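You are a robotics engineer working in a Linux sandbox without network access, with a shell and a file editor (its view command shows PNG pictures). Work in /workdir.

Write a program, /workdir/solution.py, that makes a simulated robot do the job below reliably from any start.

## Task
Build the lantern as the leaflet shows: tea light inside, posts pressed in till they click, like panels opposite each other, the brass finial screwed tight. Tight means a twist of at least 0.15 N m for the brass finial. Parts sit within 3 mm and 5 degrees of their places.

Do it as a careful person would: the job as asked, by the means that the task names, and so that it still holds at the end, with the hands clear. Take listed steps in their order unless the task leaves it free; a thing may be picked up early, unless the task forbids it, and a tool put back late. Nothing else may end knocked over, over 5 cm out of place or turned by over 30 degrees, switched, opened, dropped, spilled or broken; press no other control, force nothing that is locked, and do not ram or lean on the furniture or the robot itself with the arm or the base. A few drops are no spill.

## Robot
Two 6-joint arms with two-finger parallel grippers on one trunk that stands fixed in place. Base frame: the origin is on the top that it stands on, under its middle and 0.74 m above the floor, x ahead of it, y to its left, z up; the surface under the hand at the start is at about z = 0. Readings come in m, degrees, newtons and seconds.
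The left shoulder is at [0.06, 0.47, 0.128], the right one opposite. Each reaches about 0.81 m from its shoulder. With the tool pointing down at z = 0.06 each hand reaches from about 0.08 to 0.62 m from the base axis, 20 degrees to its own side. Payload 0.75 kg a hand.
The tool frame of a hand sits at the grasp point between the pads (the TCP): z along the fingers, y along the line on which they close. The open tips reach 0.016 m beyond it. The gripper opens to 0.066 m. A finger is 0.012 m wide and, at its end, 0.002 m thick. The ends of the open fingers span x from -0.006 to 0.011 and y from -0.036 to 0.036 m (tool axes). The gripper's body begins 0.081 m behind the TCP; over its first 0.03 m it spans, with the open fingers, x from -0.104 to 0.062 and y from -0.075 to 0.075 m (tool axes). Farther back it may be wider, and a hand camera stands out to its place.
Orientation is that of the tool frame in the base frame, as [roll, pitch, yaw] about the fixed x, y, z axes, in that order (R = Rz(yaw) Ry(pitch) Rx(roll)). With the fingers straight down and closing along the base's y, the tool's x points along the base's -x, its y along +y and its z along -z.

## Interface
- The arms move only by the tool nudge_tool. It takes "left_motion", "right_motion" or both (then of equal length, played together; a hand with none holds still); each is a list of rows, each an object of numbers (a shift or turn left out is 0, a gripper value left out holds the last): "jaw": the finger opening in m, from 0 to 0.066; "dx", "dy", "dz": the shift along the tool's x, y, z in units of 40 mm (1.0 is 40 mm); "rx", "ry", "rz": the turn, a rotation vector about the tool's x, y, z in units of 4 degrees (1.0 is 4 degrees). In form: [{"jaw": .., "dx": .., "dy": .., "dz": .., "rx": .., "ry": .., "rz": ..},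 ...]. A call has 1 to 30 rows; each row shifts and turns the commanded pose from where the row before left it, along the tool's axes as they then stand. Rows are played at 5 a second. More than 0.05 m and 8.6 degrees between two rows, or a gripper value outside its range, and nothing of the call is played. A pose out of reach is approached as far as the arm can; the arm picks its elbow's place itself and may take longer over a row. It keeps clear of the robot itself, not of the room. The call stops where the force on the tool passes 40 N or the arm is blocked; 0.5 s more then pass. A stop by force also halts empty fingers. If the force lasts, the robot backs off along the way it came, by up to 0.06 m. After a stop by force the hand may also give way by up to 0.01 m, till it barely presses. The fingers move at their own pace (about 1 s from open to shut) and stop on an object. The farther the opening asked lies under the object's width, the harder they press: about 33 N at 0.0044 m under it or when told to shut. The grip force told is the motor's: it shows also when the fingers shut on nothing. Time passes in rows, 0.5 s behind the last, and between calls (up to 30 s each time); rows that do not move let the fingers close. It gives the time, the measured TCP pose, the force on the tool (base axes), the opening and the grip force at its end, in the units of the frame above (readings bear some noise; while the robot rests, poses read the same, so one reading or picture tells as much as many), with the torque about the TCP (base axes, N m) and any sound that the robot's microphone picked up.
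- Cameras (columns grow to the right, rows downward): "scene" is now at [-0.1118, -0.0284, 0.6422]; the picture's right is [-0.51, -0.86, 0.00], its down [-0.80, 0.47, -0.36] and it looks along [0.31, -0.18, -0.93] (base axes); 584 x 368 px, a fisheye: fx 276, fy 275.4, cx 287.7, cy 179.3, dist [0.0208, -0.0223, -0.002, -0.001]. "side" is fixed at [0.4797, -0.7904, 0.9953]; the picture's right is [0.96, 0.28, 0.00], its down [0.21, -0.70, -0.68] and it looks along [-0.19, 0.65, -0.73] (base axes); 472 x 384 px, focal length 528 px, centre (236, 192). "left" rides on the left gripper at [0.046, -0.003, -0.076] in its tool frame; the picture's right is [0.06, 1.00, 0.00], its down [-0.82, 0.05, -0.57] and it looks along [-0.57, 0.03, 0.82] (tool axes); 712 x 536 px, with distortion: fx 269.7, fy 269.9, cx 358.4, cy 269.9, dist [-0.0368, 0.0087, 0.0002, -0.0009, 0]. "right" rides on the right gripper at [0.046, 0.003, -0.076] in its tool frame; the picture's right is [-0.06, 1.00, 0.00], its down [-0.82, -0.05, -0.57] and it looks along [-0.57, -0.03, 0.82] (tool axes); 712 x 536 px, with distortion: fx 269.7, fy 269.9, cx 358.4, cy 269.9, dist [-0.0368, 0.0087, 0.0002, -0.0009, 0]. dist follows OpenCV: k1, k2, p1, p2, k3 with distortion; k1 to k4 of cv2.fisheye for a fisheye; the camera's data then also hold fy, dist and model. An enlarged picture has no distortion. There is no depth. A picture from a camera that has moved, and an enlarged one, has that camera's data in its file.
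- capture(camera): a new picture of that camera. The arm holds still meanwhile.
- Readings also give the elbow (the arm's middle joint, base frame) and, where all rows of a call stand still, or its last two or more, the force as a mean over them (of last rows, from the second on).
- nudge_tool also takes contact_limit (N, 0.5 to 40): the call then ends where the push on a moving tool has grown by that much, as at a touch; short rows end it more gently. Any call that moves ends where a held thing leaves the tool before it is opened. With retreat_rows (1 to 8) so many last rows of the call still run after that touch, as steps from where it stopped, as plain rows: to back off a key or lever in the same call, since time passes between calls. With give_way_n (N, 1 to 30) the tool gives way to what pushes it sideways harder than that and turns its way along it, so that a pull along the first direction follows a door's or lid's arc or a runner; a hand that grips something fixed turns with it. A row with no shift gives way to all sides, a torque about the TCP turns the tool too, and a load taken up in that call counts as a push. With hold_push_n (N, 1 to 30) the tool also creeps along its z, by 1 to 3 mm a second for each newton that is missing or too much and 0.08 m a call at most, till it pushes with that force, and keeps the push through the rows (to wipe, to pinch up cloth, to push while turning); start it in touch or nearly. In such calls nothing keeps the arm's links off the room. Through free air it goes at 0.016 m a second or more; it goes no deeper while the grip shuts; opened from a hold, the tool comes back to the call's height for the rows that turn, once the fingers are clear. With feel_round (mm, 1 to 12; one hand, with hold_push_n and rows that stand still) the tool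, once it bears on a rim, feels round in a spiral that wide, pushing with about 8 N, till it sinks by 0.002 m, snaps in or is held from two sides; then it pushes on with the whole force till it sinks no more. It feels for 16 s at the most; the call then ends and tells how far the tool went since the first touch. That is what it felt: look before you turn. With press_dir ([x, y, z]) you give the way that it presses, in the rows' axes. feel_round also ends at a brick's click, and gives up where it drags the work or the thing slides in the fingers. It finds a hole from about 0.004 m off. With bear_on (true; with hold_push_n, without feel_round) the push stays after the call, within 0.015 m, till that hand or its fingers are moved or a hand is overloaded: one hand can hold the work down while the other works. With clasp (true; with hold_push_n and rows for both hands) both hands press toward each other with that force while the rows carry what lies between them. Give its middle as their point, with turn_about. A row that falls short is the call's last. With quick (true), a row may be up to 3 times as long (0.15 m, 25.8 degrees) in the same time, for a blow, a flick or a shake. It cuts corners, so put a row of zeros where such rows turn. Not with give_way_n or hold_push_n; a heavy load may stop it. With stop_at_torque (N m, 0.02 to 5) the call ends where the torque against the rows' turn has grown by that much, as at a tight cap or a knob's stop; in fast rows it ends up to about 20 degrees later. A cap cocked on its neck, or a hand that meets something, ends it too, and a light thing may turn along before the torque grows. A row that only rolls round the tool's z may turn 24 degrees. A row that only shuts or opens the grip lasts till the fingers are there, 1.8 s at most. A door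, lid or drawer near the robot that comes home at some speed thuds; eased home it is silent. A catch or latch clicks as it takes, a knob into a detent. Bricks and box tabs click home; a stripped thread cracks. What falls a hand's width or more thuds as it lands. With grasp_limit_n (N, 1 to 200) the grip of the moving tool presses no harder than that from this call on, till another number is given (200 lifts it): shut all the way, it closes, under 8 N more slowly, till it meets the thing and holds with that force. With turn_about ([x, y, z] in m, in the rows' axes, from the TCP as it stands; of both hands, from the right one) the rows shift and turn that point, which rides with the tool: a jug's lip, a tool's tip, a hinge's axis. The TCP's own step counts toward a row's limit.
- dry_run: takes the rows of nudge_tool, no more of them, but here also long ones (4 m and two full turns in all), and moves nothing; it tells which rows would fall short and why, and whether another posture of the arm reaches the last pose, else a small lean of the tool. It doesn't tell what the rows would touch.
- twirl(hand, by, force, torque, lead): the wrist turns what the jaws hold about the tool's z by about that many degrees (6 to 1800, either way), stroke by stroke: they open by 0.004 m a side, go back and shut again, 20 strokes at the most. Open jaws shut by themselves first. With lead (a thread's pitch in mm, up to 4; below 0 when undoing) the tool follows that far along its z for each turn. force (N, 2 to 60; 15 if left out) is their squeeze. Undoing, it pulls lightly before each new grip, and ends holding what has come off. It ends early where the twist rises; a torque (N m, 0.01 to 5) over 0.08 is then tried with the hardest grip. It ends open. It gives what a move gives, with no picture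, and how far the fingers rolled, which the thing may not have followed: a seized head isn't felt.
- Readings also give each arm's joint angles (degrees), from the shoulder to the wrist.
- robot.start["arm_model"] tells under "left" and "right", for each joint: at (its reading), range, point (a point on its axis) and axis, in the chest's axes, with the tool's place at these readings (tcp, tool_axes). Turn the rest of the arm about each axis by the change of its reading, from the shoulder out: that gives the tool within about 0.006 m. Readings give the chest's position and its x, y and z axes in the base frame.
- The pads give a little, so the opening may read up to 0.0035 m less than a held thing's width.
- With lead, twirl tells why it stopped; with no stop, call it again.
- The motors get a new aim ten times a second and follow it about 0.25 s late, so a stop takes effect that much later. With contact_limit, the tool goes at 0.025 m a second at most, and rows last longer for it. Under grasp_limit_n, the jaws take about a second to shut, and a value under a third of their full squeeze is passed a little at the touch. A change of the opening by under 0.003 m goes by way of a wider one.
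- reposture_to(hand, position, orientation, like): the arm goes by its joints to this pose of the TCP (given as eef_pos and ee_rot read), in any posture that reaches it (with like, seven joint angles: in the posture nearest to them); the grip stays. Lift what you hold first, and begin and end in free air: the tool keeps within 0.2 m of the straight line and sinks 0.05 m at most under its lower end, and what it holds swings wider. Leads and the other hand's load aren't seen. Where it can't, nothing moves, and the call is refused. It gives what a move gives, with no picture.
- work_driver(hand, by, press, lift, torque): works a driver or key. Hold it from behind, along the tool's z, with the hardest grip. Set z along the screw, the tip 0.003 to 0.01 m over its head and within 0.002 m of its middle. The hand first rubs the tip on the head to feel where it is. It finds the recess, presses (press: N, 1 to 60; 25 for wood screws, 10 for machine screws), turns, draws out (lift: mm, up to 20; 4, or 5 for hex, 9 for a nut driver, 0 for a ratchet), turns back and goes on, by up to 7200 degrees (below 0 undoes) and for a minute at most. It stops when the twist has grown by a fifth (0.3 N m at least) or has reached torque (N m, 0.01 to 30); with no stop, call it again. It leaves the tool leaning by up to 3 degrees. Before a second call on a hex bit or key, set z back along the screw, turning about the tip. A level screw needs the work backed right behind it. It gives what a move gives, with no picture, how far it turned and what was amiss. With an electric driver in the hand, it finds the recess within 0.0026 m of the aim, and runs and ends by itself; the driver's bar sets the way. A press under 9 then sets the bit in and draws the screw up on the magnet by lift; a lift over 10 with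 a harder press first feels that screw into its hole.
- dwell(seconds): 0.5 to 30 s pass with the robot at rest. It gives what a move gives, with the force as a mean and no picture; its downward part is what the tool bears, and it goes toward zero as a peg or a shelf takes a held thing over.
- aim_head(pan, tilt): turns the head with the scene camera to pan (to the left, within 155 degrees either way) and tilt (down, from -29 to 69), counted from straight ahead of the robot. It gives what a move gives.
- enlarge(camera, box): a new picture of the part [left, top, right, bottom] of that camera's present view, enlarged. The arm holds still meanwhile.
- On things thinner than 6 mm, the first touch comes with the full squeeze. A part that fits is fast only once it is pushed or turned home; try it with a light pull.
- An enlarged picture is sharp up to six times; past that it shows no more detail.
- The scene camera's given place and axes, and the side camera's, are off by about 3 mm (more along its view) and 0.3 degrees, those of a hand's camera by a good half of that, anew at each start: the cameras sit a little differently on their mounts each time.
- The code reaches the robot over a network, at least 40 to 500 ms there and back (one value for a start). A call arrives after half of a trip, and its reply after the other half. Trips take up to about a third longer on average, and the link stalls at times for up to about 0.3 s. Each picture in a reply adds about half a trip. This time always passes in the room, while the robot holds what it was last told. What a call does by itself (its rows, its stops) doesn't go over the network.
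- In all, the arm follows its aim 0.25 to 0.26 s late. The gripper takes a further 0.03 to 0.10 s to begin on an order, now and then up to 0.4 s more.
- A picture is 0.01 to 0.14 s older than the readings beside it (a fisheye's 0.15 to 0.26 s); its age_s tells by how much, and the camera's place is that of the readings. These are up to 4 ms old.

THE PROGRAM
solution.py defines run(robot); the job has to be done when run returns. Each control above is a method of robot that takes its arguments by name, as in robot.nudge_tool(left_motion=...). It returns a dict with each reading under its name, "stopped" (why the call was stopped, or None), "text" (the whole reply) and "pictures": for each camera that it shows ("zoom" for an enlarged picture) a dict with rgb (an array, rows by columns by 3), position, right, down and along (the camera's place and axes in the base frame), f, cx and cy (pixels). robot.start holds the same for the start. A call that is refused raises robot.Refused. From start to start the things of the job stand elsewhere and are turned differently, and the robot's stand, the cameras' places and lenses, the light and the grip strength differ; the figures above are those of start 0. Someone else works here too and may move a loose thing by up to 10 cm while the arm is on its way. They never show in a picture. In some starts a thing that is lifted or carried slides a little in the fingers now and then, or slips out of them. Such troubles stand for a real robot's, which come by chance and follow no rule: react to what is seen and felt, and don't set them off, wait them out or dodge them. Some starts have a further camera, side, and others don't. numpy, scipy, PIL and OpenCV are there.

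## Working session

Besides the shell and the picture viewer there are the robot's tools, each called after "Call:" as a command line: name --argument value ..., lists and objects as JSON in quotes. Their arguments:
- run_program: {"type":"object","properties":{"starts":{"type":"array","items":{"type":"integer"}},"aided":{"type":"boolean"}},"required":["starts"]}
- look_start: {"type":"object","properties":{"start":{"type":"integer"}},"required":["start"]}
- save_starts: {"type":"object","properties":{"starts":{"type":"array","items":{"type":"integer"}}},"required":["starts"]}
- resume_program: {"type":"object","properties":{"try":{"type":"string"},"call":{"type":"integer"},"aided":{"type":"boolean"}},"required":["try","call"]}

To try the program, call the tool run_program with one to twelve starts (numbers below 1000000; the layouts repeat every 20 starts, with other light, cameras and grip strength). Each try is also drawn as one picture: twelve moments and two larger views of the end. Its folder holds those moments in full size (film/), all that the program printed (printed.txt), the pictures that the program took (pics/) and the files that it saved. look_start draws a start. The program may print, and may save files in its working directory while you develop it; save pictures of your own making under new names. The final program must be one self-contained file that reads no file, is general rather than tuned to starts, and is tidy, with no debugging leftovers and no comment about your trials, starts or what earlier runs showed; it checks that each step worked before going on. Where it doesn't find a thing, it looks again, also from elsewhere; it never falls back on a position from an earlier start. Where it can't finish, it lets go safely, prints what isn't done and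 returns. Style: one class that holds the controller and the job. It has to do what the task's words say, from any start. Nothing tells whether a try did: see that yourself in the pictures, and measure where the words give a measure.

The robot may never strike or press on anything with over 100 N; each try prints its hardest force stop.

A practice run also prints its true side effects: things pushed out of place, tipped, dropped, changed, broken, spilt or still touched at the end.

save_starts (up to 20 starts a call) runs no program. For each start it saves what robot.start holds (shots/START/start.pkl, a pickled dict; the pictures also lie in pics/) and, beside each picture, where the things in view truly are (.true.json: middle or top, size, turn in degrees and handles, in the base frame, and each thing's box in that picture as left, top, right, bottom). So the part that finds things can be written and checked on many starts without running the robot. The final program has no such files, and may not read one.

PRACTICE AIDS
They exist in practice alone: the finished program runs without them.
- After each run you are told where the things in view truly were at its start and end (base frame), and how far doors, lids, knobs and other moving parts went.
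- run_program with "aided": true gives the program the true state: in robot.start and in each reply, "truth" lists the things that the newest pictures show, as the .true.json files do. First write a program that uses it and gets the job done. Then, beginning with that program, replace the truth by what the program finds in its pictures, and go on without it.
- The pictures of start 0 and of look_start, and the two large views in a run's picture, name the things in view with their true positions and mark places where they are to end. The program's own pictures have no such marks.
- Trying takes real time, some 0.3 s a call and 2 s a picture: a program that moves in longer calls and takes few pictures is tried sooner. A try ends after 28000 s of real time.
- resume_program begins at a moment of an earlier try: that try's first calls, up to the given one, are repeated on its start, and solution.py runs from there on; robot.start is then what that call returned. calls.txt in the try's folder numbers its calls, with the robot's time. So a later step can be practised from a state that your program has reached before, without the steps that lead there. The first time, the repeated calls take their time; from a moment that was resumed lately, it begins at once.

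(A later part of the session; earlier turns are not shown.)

Call:
run_program --starts '[1]' --aided true

```text
start 1: the program ran to its end; ended at 9 s after 12 calls; force stops 0; side effects: none; picture: runs/003_start1/film.png
truly, at the start (base frame, m): battery tea light middle [0.31, -0.112, 0.029], turned -65.0 degrees; copper tree panel middle [0.158, -0.2, 0.061], turned -90.0 degrees; gold sunburst panel middle [0.21, -0.2, 0.061], turned -90.0 degrees; copper tree panel middle [0.262, -0.2, 0.061], turned -90.0 degrees; gold sunburst panel middle [0.314, -0.2, 0.061], turned -90.0 degrees; lantern roof middle [0.347, 0.245, 0.038], turned -85.0 degrees; copper roof step middle [0.384, 0.053, 0.015], turned -44.0 degrees; black roof step middle [0.255, 0.137, 0.015], turned 15.0 degrees; grooved post middle [0.165, 0.175, 0.071], turned -90.0 degrees; grooved post middle [0.22, 0.175, 0.071], turned -90.0 degrees; grooved post middle [0.165, 0.23, 0.071], turned -90.0 degrees; grooved post middle [0.22, 0.23, 0.071], turned -90.0 degrees; brass finial middle [0.31, 0.11, 0.027], turned 3.0 degrees; lantern leaflet middle [0.53, 0.018, 0.133], turned -90.0 degrees; lantern base middle [0.215, 0.005, 0.02], turned -90.0 degrees; lantern project board middle [0.265, 0.005, 0.015], turned -90.0 degrees
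truly, at the end (base frame, m): battery tea light middle [0.31, -0.112, 0.029], turned -65.0 degrees; copper tree panel middle [0.158, -0.2, 0.061], turned -90.0 degrees; gold sunburst panel middle [0.21, -0.2, 0.061], turned -90.0 degrees; copper tree panel middle [0.262, -0.2, 0.061], turned -90.0 degrees; gold sunburst panel middle [0.314, -0.2, 0.061], turned -90.0 degrees; lantern roof middle [0.347, 0.245, 0.038], turned -85.0 degrees; copper roof step middle [0.384, 0.053, 0.015], turned -44.0 degrees; black roof step middle [0.255, 0.137, 0.015], turned 15.0 degrees; grooved post middle [0.165, 0.175, 0.071], turned -90.0 degrees; grooved post middle [0.22, 0.175, 0.071], turned -90.0 degrees; grooved post middle [0.165, 0.23, 0.071], turned -90.0 degrees; grooved post middle [0.22, 0.23, 0.071], turned -90.0 degrees; brass finial middle [0.31, 0.11, 0.027], turned 3.0 degrees; blue t-shirt middle [0.359, -0.41, 0.038]; red t-shirt middle [0.35, 0.429, 0.039]; grey shirt tray middle [0.355, -0.415, 0.025], turned -90.0 degrees
res']) dict_keys(['scene'])
leaf {'position': array([-7.500e-02,  2.000e-04,  6.784e-01]), 'right': array([ 0.0016, -1.    ,  0.    ]), 'down': array([-0.6422, -0.001 , -0.7665]), 'along': array([ 0.7665,  0.0012, -0.6422]), 'f': 753.3, 'cx': 313.3, 'cy': 262.4, 'age_s': 0.213, 'rgb': (584, 584, 3)}
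leaf0 {'position': array([-7.500e-02,  2.000e-04,  6.784e-01]), 'right': array([ 0.0016, -1.    ,  0.    ]), 'down': array([-0.6422, -0.001 , -0.7665]), 'along': array([ 0.7665,  0.0012, -0.6422]), 'f': 1615.4, 'cx': 540.9, 'cy': 379.9, 'age_s': 0.204, 'rgb': (584, 584, 3)}
leaf1 {'position': array([-7.500e-02,  2.000e-04,  6.784e-01]), 'right': array([ 0.0016, -1.    ,  0.    ]), 'down': array([-0.6422, -0.001 , -0.7665]), 'along': array([ 0.7665,  0.0012, -0.6422]), 'f': 1632.5, 'cx': 123.7, 'cy': 376.6, 'age_s': 0.209, 'rgb': (584, 584, 3)}
leaf2 {'position': array([-7.500e-02,  2.000e-04,  6.784e-01]), 'right': array([ 0.0016, -1.    ,  0.    ]), 'down': array([-0.6422, -0.001 , -0.7665]), 'along': array([ 0.7665,  0.0012, -0.6422]), 'f': 1598.6, 'cx': 534.5, 'cy': 74.2, 'age_s': 0.2, 'rgb': (584, 584, 3)}
leaf3 {'position': array([-7.500e-02,  2.000e-04,  6.784e-01]), 'right': array([ 0.0016, -1.    ,  0.    ]), 'down': array([-0.6422, -0.001 , -0.7665]), 'along': array([ 0.7665,  0.0012, -0.6422]), 'f': 1617.5, 'cx': 129.5, 'cy': 70.4, 'age_s': 0.215, 'rgb': (584, 584, 3)}
base {'position': array([-7.500e-02,  2.000e-04,  6.784e-01]), 'right': array([ 0.0016, -1.    ,  0.    ]), 'down': array([-0.6422, -0.001 , -0.7665]), 'along': array([ 0.7665,  0.0012, -0.6422]), 'f': 1483.0, 'cx': 308.7, 'cy': -454.0, 'age_s': 0.216, 'rgb': (584, 584, 3)}
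posts {'position': array([-7.500e-02,  2.000e-04,  6.784e-01]), 'right': array([ 0.0016, -1.    ,  0.    ]), 'down': array([-0.6422, -0.001 , -0.7665]), 'along': array([ 0.7665,  0.0012, -0.6422]), 'f': 1302.6, 'cx': 759.3, 'cy': -380.9, 'age_s': 0.208, 'rgb': (584, 584, 3)}
panels {'position': array([-7.500e-02,  2.000e-04,  6.784e-01]), 'right': array([ 0.0016, -1.    ,  0.    ]), 'down': array([-0.6422, -0.001 , -0.7665]), 'along': array([ 0.7665,  0.0012, -0.6422]), 'f': 1074.1, 'cx': -77.1, 'cy': -193.3, 'age_s': 0.209, 'rgb': (584, 584, 3)}
roof {'position': array([-7.500e-02,  2.000e-04,  6.784e-01]), 'right': array([ 0.0016, -1.    ,  0.    ]), 'down': array([-0.6422, -0.001 , -0.7665]), 'along': array([ 0.7665,  0.0012, -0.6422]), 'f': 1448.1, 'cx': 709.5, 'cy': -178.2, 'age_s': 0.223, 'rgb': (584, 584, 3)}
```

```bash
cd /workdir/runs/003_start1; ls . pics; cat printed.txt | head -80; cat calls.txt; python3 -c "
import cv2,numpy as np
a=[cv2.imread(f'leaf{i}.png') for i in range(4)]
cv2.imwrite('/workdir/out/a.png',np.vstack([np.hstack(a[:2]),np.hstack(a[2:])]))
a=[cv2.imread(f'{i}.png') for i in ['base','posts','panels','roof']]
cv2.imwrite('/workdir/out/b.png',np.vstack([np.hstack(a[:2]),np.hstack(a[2:])]))
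"
```

```text
.:
base.png
calls.txt
film
film.png
leaf.png
leaf0.png
leaf1.png
leaf2.png
leaf3.png
panels.png
pics
posts.png
printed.txt
roof.png
scene.png
solution.py

pics:
000_left.json
000_left.png
000_right.json
000_right.png
000_scene.json
000_scene.png
000_side.json
000_side.png
003_scene.json
003_scene.png
004_zoom.json
004_zoom.png
005_zoom.json
005_zoom.png
006_zoom.json
006_zoom.png
007_zoom.json
007_zoom.png
008_zoom.json
008_zoom.png
009_zoom.json
009_zoom.png
010_zoom.json
010_zoom.png
011_zoom.json
011_zoom.png
012_zoom.json
012_zoom.png
['Refused', 'start']
clock: 1.8
left_eef_pos: [0.3357, 0.3119, 0.2246]
left_ee_rot: [179.3, -0.9, 179.8]
left_wrist_force: [7.2, -4.7, 4.2]
left_wrist_torque: [0.11, 0.08, 0.09]
left_width: 0.0659
left_grip_force: 0.1
left_joint angles: [30.0, -7.1, 0.0, 98.8, -0.2, 89.5, 29.7]
left_elbow: [0.0789, 0.4588, 0.4305]
right_eef_pos: [0.3189, -0.354, 0.2251]
right_ee_rot: [-179.7, -0.9, -179.8]
right_wrist_force: [6.1, 4.2, 2.2]
right_wrist_torque: [0.08, -0.07, -0.16]
right_width: 0.0659
right_grip_force: 0.2
right_joint angles: [24.1, -13.7, 0.0, 105.3, 0.1, 89.3, 23.8]
right_elbow: [0.0472, -0.4745, 0.4324]
left joints allow a turn about the tool's z of: [200.0, -140.0]
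right joints allow a turn about the tool's z of: [150.0, -190.0]
chest position: [-0.0, -0.0, 0.1281]
chest axes: [[1.0, 0.0, 0.0], [0.0, 1.0, 0.0], [0.0, 0.0, 1.0]]
head pan, tilt: [-0.9, 54.7]
dict_keys(['stopped', 'text', 'clock', 'left_eef_pos', 'left_ee_rot', 'left_wrist_force', 'left_wrist_torque', 'left_width', 'left_grip_force', 'left_joint angles', 'left_elbow', 'right_eef_pos', 'right_ee_rot', 'right_wrist_force', 'right_wrist_torque', 'right_width', 'right_grip_force', 'right_joint angles', 'right_elbow', "left joints allow a turn about the tool's z of", "right joints allow a turn about the tool's z of", 'chest position', 'chest axes', 'head pan, tilt', 'truth', 'pictures']) dict_keys([])
clock: 3.3
left_eef_pos: [0.3352, 0.3122, 0.2243]
left_ee_rot: [179.3, -0.9, 179.7]
left_wrist_force: [8.0, -4.6, 3.6]
left_wrist_torque: [0.11, 0.09, 0.1]
left_width: 0.0659
left_grip_force: 0.0
left_joint angles: [30.0, -7.2, 0.0, 98.9, -0.2, 89.5, 29.6]
left_elbow: [0.0789, 0.4588, 0.4305]
right_eef_pos: [0.3181, -0.3542, 0.2247]
right_ee_rot: [-179.7, -0.9, -179.7]
right_wrist_force: [6.1, 3.3, 3.3]
right_wrist_torque: [0.06, 0.0, -0.12]
right_width: 0.0659
right_grip_force: 0.0
right_joint angles: [24.1, -13.8, 0.0, 105.5, 0.1, 89.3, 23.7]
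right_elbow: [0.0472, -0.4745, 0.4324]
chest position: [-0.0, -0.0, 0.1281]
chest axes: [[1.0, 0.0, 0.0], [0.0, 1.0, 0.0], [0.0, 0.0, 1.0]]
head pan, tilt: [0.1, 40.0]
dict_keys(['stopped', 'text', 'clock', 'left_eef_pos', 'left_ee_rot', 'left_wrist_force', 'left_wrist_torque', 'left_width', 'left_grip_force', 'left_joint angles', 'left_elbow', 'right_eef_pos', 'right_ee_rot', 'right_wrist_force', 'right_wrist_torque', 'right_width', 'right_grip_force', 'right_joint angles', 'right_elbow', 'chest position', 'chest axes', 'head pan, tilt', 'truth', 'pictures']) dict_keys([])
taken
dict_keys(['stopped', 'text', 'taken', 'truth', 'pictures']) dict_keys(['scene'])
leaf {'position': array([-7.500e-02,  2.000e-04,  6.784e-01]), 'right': array([ 0.0016, -1.    ,  0.    ]), 'down': array([-0.6422, -0.001 , -0.7665]), 'along': array([ 0.7665,  0.0012, -0.6422]), 'f': 753.3, 'cx': 313.3, 'cy': 262.4, 'age_s': 0.213, 'rgb': (584, 584, 3)}
leaf0 {'position': array([-7.500e-02,  2.000e-04,  6.784e-01]), 'right': array([ 0.0016, -1.    ,  0.    ]), 'down': array([-0.6422, -0.001 , -0.7665]), 'along': array([ 0.7665,  0.0012, -0.6422]), 'f': 1615.4, 'cx': 540.9, 'cy': 379.9, 'age_s': 0.204, 'rgb': (584, 584, 3)}
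leaf1 {'position': array([-7.500e-02,  2.000e-04,  6.784e-01]), 'right': array([ 0.0016, -1.    ,  0.    ]), 'down': array([-0.6422, -0.001 , -0.7665]), 'along': array([ 0.7665,  0.0012, -0.6422]), 'f': 1632.5, 'cx': 123.7, 'cy': 376.6, 'age_s': 0.209, 'rgb': (584, 584, 3)}
leaf2 {'position': array([-7.500e-02,  2.000e-04,  6.784e-01]), 'right': array([ 0.0016, -1.    ,  0.    ]), 'down': array([-0.6422, -0.001 , -0.7665]), 'along': array([ 0.7665,  0.0012, -0.6422]), 'f': 1598.6, 'cx': 534.5, 'cy': 74.2, 'age_s': 0.2, 'rgb': (584, 584, 3)}
leaf3 {'position': array([-7.500e-02,  2.000e-04,  6.784e-01]), 'right': array([ 0.0016, -1.    ,  0.    ]), 'down': array([-0.6422, -0.001 , -0.7665]), 'along': array([ 0.7665,  0.0012, -0.6422]), 'f': 1617.5, 'cx': 129.5, 'cy': 70.4, 'age_s': 0.215, 'rgb': (584, 584, 3)}
base {'position': array([-7.500e-02,  2.000e-04,  6.784e-01]), 'right': array([ 0.0016, -1.    ,  0.    ]), 'down': array([-0.6422, -0.001 , -0.7665]), 'along': array([ 0.7665,  0.0012, -0.6422]), 'f': 1483.0, 'cx': 308.7, 'cy': -454.0, 'age_s': 0.216, 'rgb': (584, 584, 3)}
posts {'position': array([-7.500e-02,  2.000e-04,  6.784e-01]), 'right': array([ 0.0016, -1.    ,  0.    ]), 'down': array([-0.6422, -0.001 , -0.7665]), 'along': array([ 0.7665,  0.0012, -0.6422]), 'f': 1302.6, 'cx': 759.3, 'cy': -380.9, 'age_s': 0.208, 'rgb': (584, 584, 3)}
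panels {'position': array([-7.500e-02,  2.000e-04,  6.784e-01]), 'right': array([ 0.0016, -1.    ,  0.    ]), 'down': array([-0.6422, -0.001 , -0.7665]), 'along': array([ 0.7665,  0.0012, -0.6422]), 'f': 1074.1, 'cx': -77.1, 'cy': -193.3, 'age_s': 0.209, 'rgb': (584, 584, 3)}
roof {'position': array([-7.500e-02,  2.000e-04,  6.784e-01]), 'right': array([ 0.0016, -1.    ,  0.    ]), 'down': array([-0.6422, -0.001 , -0.7665]), 'along': array([ 0.7665,  0.0012, -0.6422]), 'f': 1448.1, 'cx': 709.5, 'cy': -178.2, 'age_s': 0.223, 'rgb': (584, 584, 3)}
1 1.8 s nudge_tool
2 3.3 s aim_head
3 3.7 s capture
4 4.3 s enlarge
5 4.8 s enlarge
6 5.4 s enlarge
7 6.0 s enlarge
8 6.6 s enlarge
9 7.2 s enlarge
10 7.8 s enlarge
11 8.4 s enlarge
12 9.0 s enlarge
```

View /workdir/out/a.png

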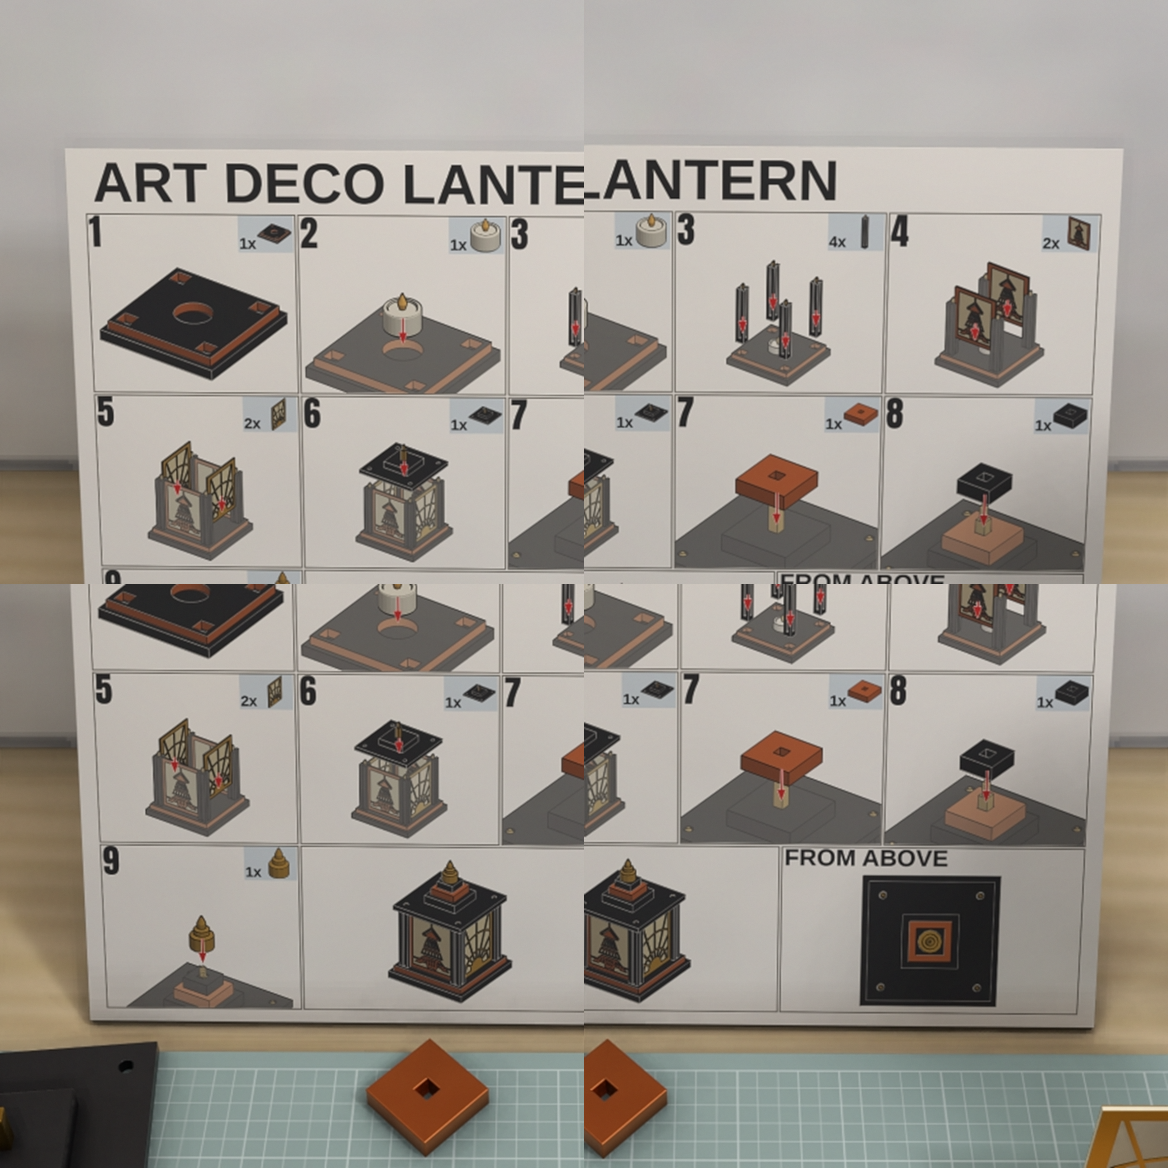

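View /workdir/out/b.png

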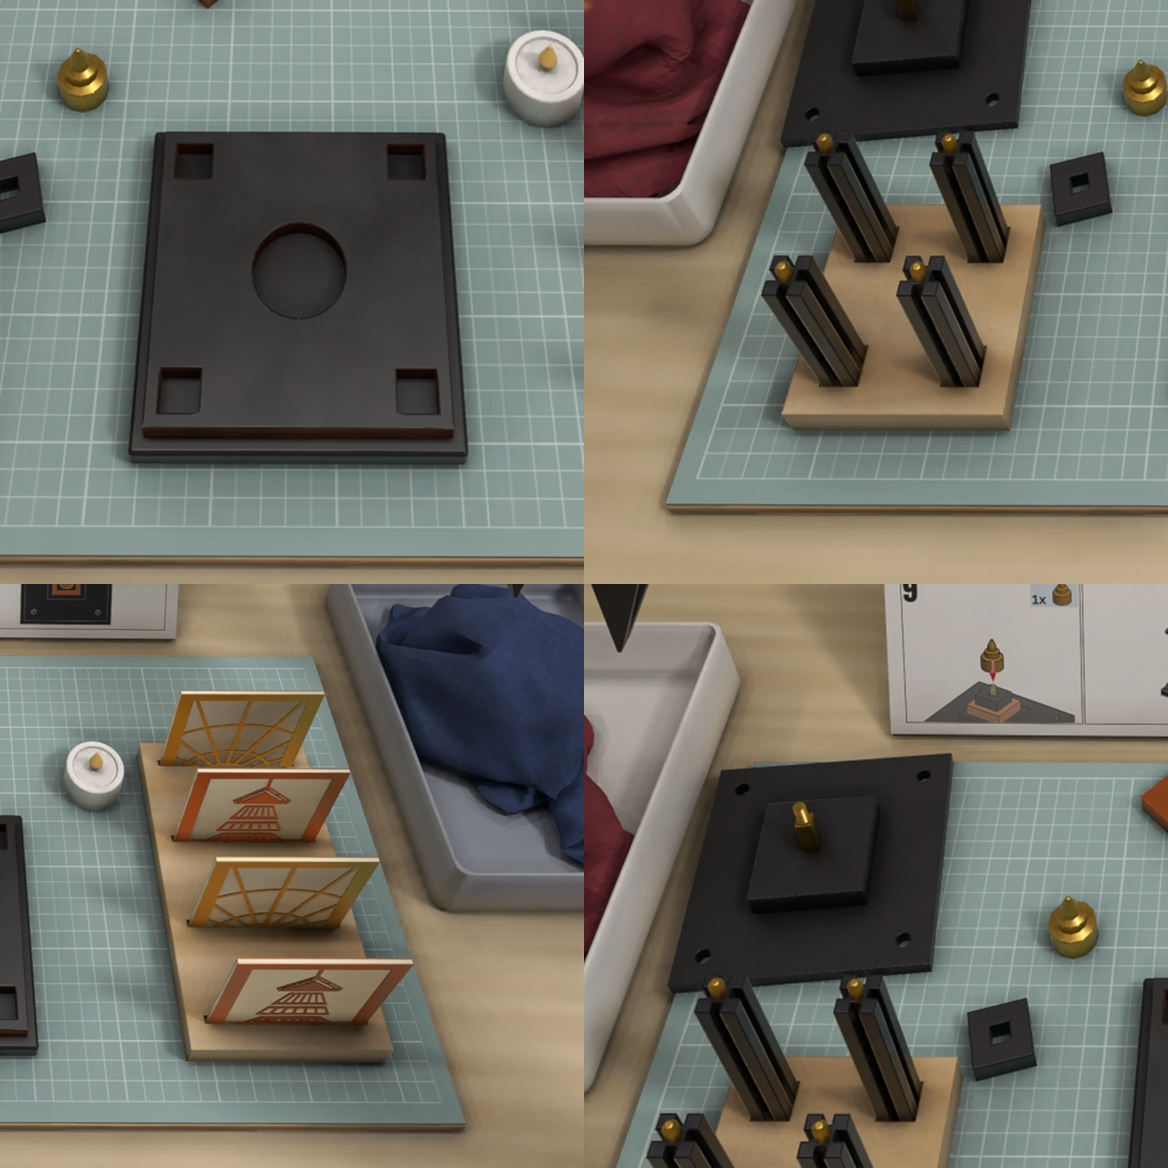

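```bash
cd /workdir; cat > dev/xlib.py <<'E'
import numpy as np, cv2, pickle, time
from scipy.spatial.transform import Rotation as Rot
def pose(R,p):
    T=np.eye(4); T[:3,:3]=R; T[:3,3]=p; return T
def down(yaw=0.,tilt=0.):
    # yaw 0: tool x along -x ; tilt>0 lowers the camera side
    return Rot.from_euler('z',yaw,degrees=True).as_matrix()@np.diag([-1.,1,-1])@Rot.from_euler('y',-tilt,degrees=True).as_matrix()
class X:
    def __init__(s,robot):
        s.r=robot; s.last=dict(robot.start); s.log=[]; s.cmd={h:s.read(h) for h in('left','right')}
        s.rec('start',{},robot.start)
    def read(s,h):
        return pose(Rot.from_euler('xyz',s.last[h+'_ee_rot'],degrees=True).as_matrix(),s.last[h+'_eef_pos'])
    def rec(s,name,kw,r):
        s.last.update({k:v for k,v in r.items() if k!='pictures'})
        s.log.append(dict(name=name,kw=kw,r=dict(r),state={k:v for k,v in s.last.items() if k not in('pictures','arm_model')},cmd={h:c.copy() for h,c in s.cmd.items()}))
    def call(s,name,**kw):
        r=getattr(s.r,name)(**kw); s.rec(name,kw,r); return r
    def rows(s,h,T,step=0.03,ang=7.,n=None):
        A=s.cmd[h]; rv=Rot.from_matrix(A[:3,:3].T@T[:3,:3]).as_rotvec(); d=T[:3,3]-A[:3,3]
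        n=n or max(1,int(np.ceil(max(np.linalg.norm(d)/step,np.degrees(np.linalg.norm(rv))/ang))))
        out=[]
        for i in range(n):
            R=A[:3,:3]@Rot.from_rotvec(rv*i/n).as_matrix(); e=R.T@d/n/0.04; w=np.degrees(rv)/n/4
            out.append(dict(dx=e[0],dy=e[1],dz=e[2],rx=w[0],ry=w[1],rz=w[2]))
        s.cmd[h]=T.copy()
        return [{k:float(v) for k,v in r.items()} for r in out]
    def go(s,h,p,R,jaw=None,still=0,step=0.03,n=None,**kw):
        rows=s.rows(h,pose(R,p),step=step,n=n)+[{'dx':0.}]*still
        if jaw is not None: rows[0]=dict(rows[0],jaw=jaw)
        for i in range(0,len(rows),30):
            r=s.call('nudge_tool',**{h+'_motion':rows[i:i+30]},**kw)
        return r
    def err(s,h):
        M=s.read(h); C=s.cmd[h]
        return np.round((M[:3,3]-C[:3,3])*1000,1),np.round(np.degrees(Rot.from_matrix(M[:3,:3]@C[:3,:3].T).as_rotvec()),1)
    def zoomat(s,cam,u,v,w):
        return s.call('enlarge',camera=cam,box=[int(u-w),int(v-w),int(u+w),int(v+w)])
    def dump(s):
        pickle.dump(s.log,open('log.pkl','wb'))
E
cat > dev/e1.py <<'E'
def run(robot):
    x=X(robot); rng=np.random.default_rng(0)
    t0=time.time()
    x.go('right',[0.25,-0.36,0.25],down(60))
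    for i in range(3):
        x.call('nudge_tool',right_motion=[{'dx':0.}]); print('zero',x.err('right'))
    for h,sg in(('left',1),('right',-1)):
        for i in range(26):
            tilt=[0,0,20,30,-20,-35][i%6]; yaw=-sg*rng.uniform(0,110)
            p=[rng.uniform(0.17,0.33),sg*rng.uniform(0.0,0.2),rng.uniform(0.18,0.24)]
            if tilt<0: p[1]=sg*rng.uniform(0.12,0.25)
            r=x.go(h,p,down(yaw,tilt)); e=x.err(h)
            x.call('dwell',seconds=0.5)
            print(h,i,np.round(p,3),round(yaw),tilt,*e,*x.err(h),r['stopped'],x.last[h+'_wrist_force'])
            x.call('capture',camera=h)
        x.go(h,[0.25,sg*0.36,0.25],down(-sg*60))
    print(time.time()-t0)
    x.dump()
E
cat dev/xlib.py dev/e1.py > solution.py
```

```text
(no output)
```

Call:
run_program --starts '[1]' --aided true

```text
start 1: the program ran to its end; ended at 233 s after 162 calls; force stops 0; side effects: none; picture: runs/004_start1/film.png
truly, at the start (base frame, m): battery tea light middle [0.31, -0.112, 0.029], turned -65.0 degrees; copper tree panel middle [0.158, -0.2, 0.061], turned -90.0 degrees; gold sunburst panel middle [0.21, -0.2, 0.061], turned -90.0 degrees; copper tree panel middle [0.262, -0.2, 0.061], turned -90.0 degrees; gold sunburst panel middle [0.314, -0.2, 0.061], turned -90.0 degrees; lantern roof middle [0.347, 0.245, 0.038], turned -85.0 degrees; copper roof step middle [0.384, 0.053, 0.015], turned -44.0 degrees; black roof step middle [0.255, 0.137, 0.015], turned 15.0 degrees; grooved post middle [0.165, 0.175, 0.071], turned -90.0 degrees; grooved post middle [0.22, 0.175, 0.071], turned -90.0 degrees; grooved post middle [0.165, 0.23, 0.071], turned -90.0 degrees; grooved post middle [0.22, 0.23, 0.071], turned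 -90.0 degrees; brass finial middle [0.31, 0.11, 0.027], turned 3.0 degrees; lantern leaflet middle [0.53, 0.018, 0.133], turned -90.0 degrees; lantern base middle [0.215, 0.005, 0.02], turned -90.0 degrees; lantern project board middle [0.265, 0.005, 0.015], turned -90.0 degrees
truly, at the end (base frame, m): battery tea light middle [0.31, -0.112, 0.029], turned -65.0 degrees; copper tree panel middle [0.158, -0.2, 0.061], turned -90.0 degrees; gold sunburst panel middle [0.21, -0.2, 0.061], turned -90.0 degrees; copper tree panel middle [0.262, -0.2, 0.061], turned -90.0 degrees; gold sunburst panel middle [0.314, -0.2, 0.061], turned -90.0 degrees; lantern roof middle [0.347, 0.245, 0.038], turned -85.0 degrees; copper roof step middle [0.384, 0.053, 0.015], turned -44.0 degrees; black roof step middle [0.255, 0.137, 0.015], turned 15.0 degrees; grooved post middle [0.165, 0.175, 0.071], turned -90.0 degrees; grooved post middle [0.22, 0.175, 0.071], turned -90.0 degrees; grooved post middle [0.165, 0.23, 0.071], turned -90.0 degrees; grooved post middle [0.22, 0.23, 0.071], turned -90.0 degrees; brass finial middle [0.31, 0.11, 0.027], turned 3.0 degrees; blue t-shirt middle [0.359, -0.41, 0.038]; red t-shirt middle [0.35, 0.429, 0.039]; grey shirt tray middle [0.355, -0.415, 0.025], turned -90.0 degrees
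 [-0.8 -0.2 -0.3] None [4.4, 9.6, 2.4]
right 7 [ 0.193 -0.081  0.235] 93 0 [-0.4 -1.9 -0.7] [-0.5 -0.4  0.4] [-0.4 -1.6 -0.2] [-0.5 -0.4  0.3] None [-2.6, -10.2, -4.9]
right 8 [ 0.302 -0.083  0.23 ] 5 20 [-3.5 -0.2  0.4] [-0.3  0.1  1. ] [-2.2 -0.8  0.9] [-0.5 -0.1  0.4] None [-3.5, -8.7, -2.5]
right 9 [ 0.228 -0.016  0.219] 1 30 [-0.4 -2.5 -0.7] [-0.6 -0.1  0.6] [ 0.1 -2.4 -0.4] [-0.6 -0.3  0.5] None [-0.4, -12.2, -3.6]
right 10 [ 0.282 -0.232  0.188] 30 -20 [1.  1.4 5.4] [ 0.7 -1.1 -0.1] [0.6 0.8 5.4] [ 0.6 -0.9  0. ] None [1.0, 1.0, 3.2]
right 11 [ 0.231 -0.247  0.209] 7 -35 [ 2.4  1.7 -1.2] [ 0.2 -0.3  0.6] [ 1.7  1.8 -1.2] [ 0.2 -0.2  0.5] None [6.8, 6.4, 0.9]
right 12 [ 0.219 -0.054  0.232] 85 0 [ 0.8 -2.8 -0.6] [-0.7 -0.3 -0.4] [ 1.3 -2.4 -0.5] [-0.6 -0.4 -0.4] None [-3.5, -9.3, -4.2]
right 13 [ 0.252 -0.069  0.24 ] 97 0 [-1.4 -0.8 -2.6] [-0.6 -0.4 -0.2] [-1.4 -0.7 -2.2] [-0.5 -0.4 -0.1] None [-2.3, -6.9, -4.2]
right 14 [ 0.199 -0.176  0.229] 35 20 [ 0.1  0.8 -0.2] [-0.5 -0.5  0.3] [ 0.2  0.3 -0.2] [-0.5 -0.5  0.3] None [2.7, 7.2, 3.8]
right 15 [ 0.323 -0.185  0.225] 73 30 [-3.2 -2.2 -0.8] [-0.2 -0.3 -0.1] [-3.4 -1.2  0.2] [ 0.  -0.3 -0. ] None [-7.1, -3.3, -3.7]
right 16 [ 0.21  -0.213  0.22 ] 95 -20 [-0.8 -3.   0.3] [ 0.1 -0.3  0.3] [-0.5 -3.3  0.6] [ 0.  -0.4  0.3] None [-1.9, -8.4, -4.2]
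right 17 [ 0.233 -0.195  0.214] 18 -35 [-0.9 -0.8  1.4] [ 0.1 -0.6  1.1] [-1.  -0.4  1.4] [ 0.3 -0.5  1. ] None [-2.0, -2.5, -0.9]
right 18 [ 0.254 -0.105  0.185] 21 0 [ 0.1  0.9 -2.5] [-0.7  0.2  0.4] [ 0.6  0.8 -2.6] [-0.8  0.   0.4] None [5.2, 8.3, 2.3]
right 19 [ 0.261 -0.001  0.226] 108 0 [ 0.4 -1.7  0.9] [-0.7 -0.2 -0.5] [ 0.5 -1.2  0.8] [-0.7 -0.2 -0.4] None [-6.5, -16.9, -8.6]
right 20 [ 0.264 -0.064  0.191] 108 20 [ 0.4  1.3 -3.5] [-1.1 -0.2  0.3] [-1.3  1.2 -4.4] [-0.7  0.2  0.1] None [6.2, 10.9, 1.8]
right 21 [ 0.201 -0.116  0.216] 74 30 [ 2.4  0.2 -0.3] [-0.3 -0.4  0.3] [ 2.1  0.1 -0.2] [-0.3 -0.4  0.2] None [4.2, 7.5, 2.0]
right 22 [ 0.182 -0.143  0.225] 106 -20 [ 0.2 -2.8  0.5] [ 0.  -0.5 -0.4] [ 0.4 -2.8  0.8] [-0.2 -0.5 -0.5] None [-1.8, -9.9, -3.6]
right 23 [ 0.18  -0.171  0.185] 43 -35 [-0.3  0.4  4.1] [ 0.4 -0.8  0.8] [-0.7  0.5  3.9] [ 0.4 -0.7  0.7] None [0.1, 2.0, 3.9]
right 24 [ 0.246 -0.183  0.226] 96 0 [ 0.2  2.4 -0.6] [-0.5 -0.3  0. ] [ 0.1  2.2 -0.6] [-0.5 -0.3  0. ] None [4.6, 7.6, 2.9]
right 25 [ 0.19  -0.015  0.184] 101 0 [-1.3 -4.2 -0.3] [-0.6 -0.5  0.3] [-0.6 -3.4 -0.4] [-0.5 -0.6  0.3] None [-2.7, -12.6, -4.5]
356.83960485458374
```

```bash
cd /workdir; cat runs/004*/printed.txt; ls -la runs/004*
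```

```text
zero (array([ 0.8,  1.7, -0.5]), array([ 0.4, -0.1, -0.2]))
zero (array([ 0.7,  1.7, -0.6]), array([ 0.3, -0.1, -0.2]))
zero (array([ 0.6,  1.6, -0.7]), array([ 0.3, -0.1, -0.2]))
left 0 [0.213 0.008 0.181] -70 0 [-0.5  3.2 -0.7] [ 0.6 -0.2  0.5] [-0.4  2.3 -0.2] [ 0.5 -0.2  0.3] None [-2.0, 8.2, -2.0]
left 1 [0.316 0.121 0.224] -89 0 [ 0.6 -2.1 -5.7] [0.3 0.1 0.4] [ 0.4 -1.9 -5.7] [0.3 0.2 0.4] None [8.5, -11.8, 3.4]
left 2 [0.32  0.163 0.18 ] -60 20 [-1.1 -1.4 -2.5] [ 0.3  0.2 -0.7] [-1.2 -1.3 -2.8] [ 0.3  0.1 -0.7] None [7.1, -8.0, 1.0]
left 3 [0.175 0.146 0.191] -94 30 [ 0.3 -0.5 -1.7] [ 0.2 -0.4  0.3] [-0.2 -0.6 -1.7] [ 0.1 -0.4  0.2] None [4.0, -6.7, 3.3]
left 4 [0.257 0.124 0.205] -95 -20 [-0.2  3.1 -0.5] [-0.4  0.   0.5] [0.2 2.6 0.3] [-0.2 -0.4  0.4] None [-5.6, 12.4, -5.1]
left 5 [0.277 0.17  0.217] -14 -35 [ 2.4 -2.6 -3. ] [ 0.3  0.5 -0.6] [ 1.6 -2.6 -2.1] [ 0.   0.4 -0.5] None [9.9, -9.6, 3.0]
left 6 [0.327 0.137 0.219] -110 0 [-0.1 -1.6 -3.9] [0.6 0.1 0.2] [-0.1 -1.5 -4.1] [0.5 0.1 0.1] None [7.8, -10.2, 4.6]
left 7 [0.232 0.027 0.223] -76 0 [ 0.5 -0.6  1.5] [ 0.  -0.2 -0.5] [ 0.5 -0.8  1.7] [ 0.  -0.2 -0.3] None [-4.3, 12.5, -6.7]
left 8 [0.22  0.097 0.233] -58 20 [-0.6 -2.8 -0.2] [ 0.4  0.1 -0.6] [-0.7 -2.  -0.9] [ 0.4  0.1 -0.5] None [3.1, -9.8, 4.7]
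left 9 [0.227 0.114 0.199] -103 30 [-0.1  0.6  6.6] [-0.6 -0.8 -0. ] [-0.5  0.6  6.4] [-0.6 -0.7 -0. ] None [-0.8, -1.5, 3.1]
left 10 [0.224 0.15  0.233] -65 -20 [0.9 1.5 0.8] [-0.1  0.  -0.3] [0.6 1.7 1.2] [-0.   0.  -0.2] None [-4.6, 11.4, -5.3]
left 11 [0.183 0.151 0.227] -69 -35 [0.6 1.3 1.6] [-0.2 -0.2 -0.2] [0.5 1.2 1.7] [-0.2 -0.1 -0.1] None [-3.8, 12.0, -4.5]
left 12 [0.179 0.067 0.189] -96 0 [ 2.8  0.5 -3.6] [ 0.9 -0.4  0.6] [ 2.6  0.5 -3.5] [ 0.9 -0.4  0.6] None [3.4, -9.2, 2.1]
left 13 [0.297 0.046 0.183] -50 0 [-2.3  2.8  0.8] [-0.  -0.3 -0.6] [-1.7  1.7  1. ] [ 0.2 -0.1 -0.4] None [-3.8, 6.7, -1.2]
left 14 [0.202 0.018 0.215] -45 20 [-1.1 -1.7 -5.8] [ 0.8 -0.   0. ] [-1.  -1.6 -5.7] [ 0.8 -0.   0. ] None [2.9, -11.6, 2.5]
left 15 [0.278 0.04  0.237] -33 30 [-1.5 -1.9 -5.4] [ 0.7  0.4 -0.5] [-0.7 -0.7 -5.3] [ 0.8  0.2 -0.3] None [1.0, -3.6, -1.3]
left 16 [0.187 0.177 0.236] -40 -20 [ 0.2 -3.6 -1.9] [-0.1 -0.6 -0. ] [-0.2 -3.2 -2.1] [ 0.  -0.4 -0. ] None [4.6, -10.2, 2.7]
left 17 [0.25  0.249 0.217] -105 -35 [ 0.2 -1.8 -0.3] [0.  0.1 0.6] [ 0.4 -1.4 -0.3] [0.1 0.1 0.5] None [5.5, -9.4, 2.8]
left 18 [0.244 0.152 0.21 ] -104 0 [-1.9  0.6 -4.3] [ 1.1  0.2 -0.1] [-1.8  0.3 -4.2] [ 0.9  0.2 -0.1] None [-0.4, -0.1, -4.0]
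left 19 [0.296 0.083 0.224] -58 0 [-4.1  1.   0.5] [ 0.  -0.  -0.7] [-3.8  0.6  0.8] [ 0.  -0.  -0.6] None [-7.5, 10.9, -5.8]
left 20 [0.319 0.023 0.224] -78 20 [-1.5 -0.5  1.4] [ 0.3 -0.2  0. ] [-1.5 -0.7  1.3] [ 0.1 -0.2 -0. ] None [2.3, -4.7, 4.7]
left 21 [0.325 0.003 0.232] -102 30 [-3.   2.2 -0.3] [0.5 0.2 0.2] [-3.1  1.8 -0. ] [0.4 0.2 0.1] None [-7.9, 10.6, -3.9]
left 22 [0.323 0.236 0.238] -108 -20 [ 0.3 -4.  -0.1] [-0.5  0.3  0.1] [ 0.2 -2.9  0.2] [-0.2  0.4  0. ] None [4.3, -6.5, 2.1]
left 23 [0.247 0.24  0.228] -90 -35 [1.1 1.  4.1] [-1.  -0.4 -0.3] [0.9 1.2 3.8] [-0.9 -0.5 -0.1] None [2.0, -1.2, 3.2]
left 24 [0.256 0.089 0.236] -29 0 [-0.2  3.2  0.3] [ 0.4 -0.  -0.2] [0.4 2.3 0.5] [ 0.3 -0.1 -0.1] None [-0.8, 4.8, -3.3]
left 25 [0.287 0.123 0.182] -4 0 [-0.7 -2.  -2.7] [ 0.4  0.3 -0.8] [-0.8 -1.8 -2.7] [ 0.4  0.2 -0.8] None [6.7, -10.1, 2.8]
right 0 [ 0.173 -0.152  0.211] 79 0 [ 0.4 -5.3 -0.8] [-0.3 -0.3  0.1] [ 0.6 -4.3 -0.4] [-0.2 -0.4  0.1] None [-2.7, -7.7, -3.0]
right 1 [ 0.181 -0.168  0.184] 102 0 [-0.6  2.6 -1.1] [-0.4 -0.2 -0.1] [-0.6  2.4 -1.3] [-0.4 -0.2 -0.1] None [2.2, 8.4, 1.4]
right 2 [ 0.239 -0.193  0.214] 38 20 [-1.5  1.5  0.8] [-0.1 -0.1  0.8] [-1.4  1.2  0.7] [-0.1 -0.1  0.6] None [2.2, 6.1, 3.3]
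right 3 [ 0.209 -0.178  0.194] 28 30 [-0.3 -0.3  0.6] [-0.4  0.   0.2] [ 0.2 -0.9  0.3] [-0.3 -0.4 -0. ] None [3.3, 6.9, 2.6]
right 4 [ 0.216 -0.225  0.213] 14 -20 [-1.3 -1.3 -0.3] [-0.1 -0.7 -0. ] [-1.7 -1.1  0.2] [-0.1 -0.3 -0. ] None [-5.8, -6.1, -3.5]
right 5 [ 0.216 -0.201  0.229] 62 -35 [ 0.8 -1.4  0.8] [ 0.1 -0.6 -0.8] [ 1.  -1.3  1. ] [ 0.1 -0.6 -0.8] None [-4.2, -8.5, -4.1]
right 6 [ 0.229 -0.111  0.216] 105 0 [ 2.6  0.6 -3.2] [-0.8 -0.3 -0.5] [ 2.2  0.8 -3.2] [-0.8 -0.2 -0.3] None [4.4, 9.6, 2.4]
right 7 [ 0.193 -0.081  0.235] 93 0 [-0.4 -1.9 -0.7] [-0.5 -0.4  0.4] [-0.4 -1.6 -0.2] [-0.5 -0.4  0.3] None [-2.6, -10.2, -4.9]
right 8 [ 0.302 -0.083  0.23 ] 5 20 [-3.5 -0.2  0.4] [-0.3  0.1  1. ] [-2.2 -0.8  0.9] [-0.5 -0.1  0.4] None [-3.5, -8.7, -2.5]
right 9 [ 0.228 -0.016  0.219] 1 30 [-0.4 -2.5 -0.7] [-0.6 -0.1  0.6] [ 0.1 -2.4 -0.4] [-0.6 -0.3  0.5] None [-0.4, -12.2, -3.6]
right 10 [ 0.282 -0.232  0.188] 30 -20 [1.  1.4 5.4] [ 0.7 -1.1 -0.1] [0.6 0.8 5.4] [ 0.6 -0.9  0. ] None [1.0, 1.0, 3.2]
right 11 [ 0.231 -0.247  0.209] 7 -35 [ 2.4  1.7 -1.2] [ 0.2 -0.3  0.6] [ 1.7  1.8 -1.2] [ 0.2 -0.2  0.5] None [6.8, 6.4, 0.9]
right 12 [ 0.219 -0.054  0.232] 85 0 [ 0.8 -2.8 -0.6] [-0.7 -0.3 -0.4] [ 1.3 -2.4 -0.5] [-0.6 -0.4 -0.4] None [-3.5, -9.3, -4.2]
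right 13 [ 0.252 -0.069  0.24 ] 97 0 [-1.4 -0.8 -2.6] [-0.6 -0.4 -0.2] [-1.4 -0.7 -2.2] [-0.5 -0.4 -0.1] None [-2.3, -6.9, -4.2]
right 14 [ 0.199 -0.176  0.229] 35 20 [ 0.1  0.8 -0.2] [-0.5 -0.5  0.3] [ 0.2  0.3 -0.2] [-0.5 -0.5  0.3] None [2.7, 7.2, 3.8]
right 15 [ 0.323 -0.185  0.225] 73 30 [-3.2 -2.2 -0.8] [-0.2 -0.3 -0.1] [-3.4 -1.2  0.2] [ 0.  -0.3 -0. ] None [-7.1, -3.3, -3.7]
right 16 [ 0.21  -0.213  0.22 ] 95 -20 [-0.8 -3.   0.3] [ 0.1 -0.3  0.3] [-0.5 -3.3  0.6] [ 0.  -0.4  0.3] None [-1.9, -8.4, -4.2]
right 17 [ 0.233 -0.195  0.214] 18 -35 [-0.9 -0.8  1.4] [ 0.1 -0.6  1.1] [-1.  -0.4  1.4] [ 0.3 -0.5  1. ] None [-2.0, -2.5, -0.9]
right 18 [ 0.254 -0.105  0.185] 21 0 [ 0.1  0.9 -2.5] [-0.7  0.2  0.4] [ 0.6  0.8 -2.6] [-0.8  0.   0.4] None [5.2, 8.3, 2.3]
right 19 [ 0.261 -0.001  0.226] 108 0 [ 0.4 -1.7  0.9] [-0.7 -0.2 -0.5] [ 0.5 -1.2  0.8] [-0.7 -0.2 -0.4] None [-6.5, -16.9, -8.6]
right 20 [ 0.264 -0.064  0.191] 108 20 [ 0.4  1.3 -3.5] [-1.1 -0.2  0.3] [-1.3  1.2 -4.4] [-0.7  0.2  0.1] None [6.2, 10.9, 1.8]
right 21 [ 0.201 -0.116  0.216] 74 30 [ 2.4  0.2 -0.3] [-0.3 -0.4  0.3] [ 2.1  0.1 -0.2] [-0.3 -0.4  0.2] None [4.2, 7.5, 2.0]
right 22 [ 0.182 -0.143  0.225] 106 -20 [ 0.2 -2.8  0.5] [ 0.  -0.5 -0.4] [ 0.4 -2.8  0.8] [-0.2 -0.5 -0.5] None [-1.8, -9.9, -3.6]
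right 23 [ 0.18  -0.171  0.185] 43 -35 [-0.3  0.4  4.1] [ 0.4 -0.8  0.8] [-0.7  0.5  3.9] [ 0.4 -0.7  0.7] None [0.1, 2.0, 3.9]
right 24 [ 0.246 -0.183  0.226] 96 0 [ 0.2  2.4 -0.6] [-0.5 -0.3  0. ] [ 0.1  2.2 -0.6] [-0.5 -0.3  0. ] None [4.6, 7.6, 2.9]
right 25 [ 0.19  -0.015  0.184] 101 0 [-1.3 -4.2 -0.3] [-0.6 -0.5  0.3] [-0.6 -3.4 -0.4] [-0.5 -0.6  0.3] None [-2.7, -12.6, -4.5]
356.83960485458374
total 63908
drwxr-xr-x 4 agent agent     4096 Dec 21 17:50 .
drwxr-xr-x 5 agent agent     4096 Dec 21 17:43 ..
-rw-r--r-- 1 agent agent     3127 Jan  1  1970 calls.txt
drwxr-xr-x 2 agent agent     4096 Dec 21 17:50 film
-rw-r--r-- 1 agent agent  1614038 Jan  1  1970 film.png
-rw-r--r-- 1 agent agent 63788695 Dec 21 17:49 log.pkl
drwxr-xr-x 2 agent agent     4096 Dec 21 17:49 pics
-rw-r--r-- 1 agent agent     6752 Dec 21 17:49 printed.txt
-rw-r--r-- 1 agent agent     3064 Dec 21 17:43 solution.py
```

```bash
cd /workdir; df -h . | tail -1; python3 -c "
import pickle,cv2,numpy as np
L=pickle.load(open('runs/004_start1/log.pkl','rb'))
P=[l for l in L if l['name']=='capture']
ims=[list(P[i]['r']['pictures'].values())[0]['rgb'] for i in (0,3,4,23,26+7,26+22)]
cv2.imwrite('out/a.png',np.vstack([np.hstack(ims[:2]),np.hstack(ims[2:4]),np.hstack(ims[4:])])[...,::-1])
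print(P[0]['r']['truth'][:2])
"
```

```text
/dev/vda        252G  1.6G   80G   2% /
[{'name': 'battery tea light', 'centre': [0.31, -0.112, 0.029], 'size': [0.038, 0.038, 0.04], 'yaw': -65.0, 'tilt': 0, 'foot_top_z': [0.009, 0.049]}, {'name': 'copper tree panel', 'centre': [0.158, -0.2, 0.061], 'size': [0.087, 0.003, 0.104], 'yaw': -90.0, 'tilt': 2, 'foot_top_z': [0.009, 0.113]}]
```

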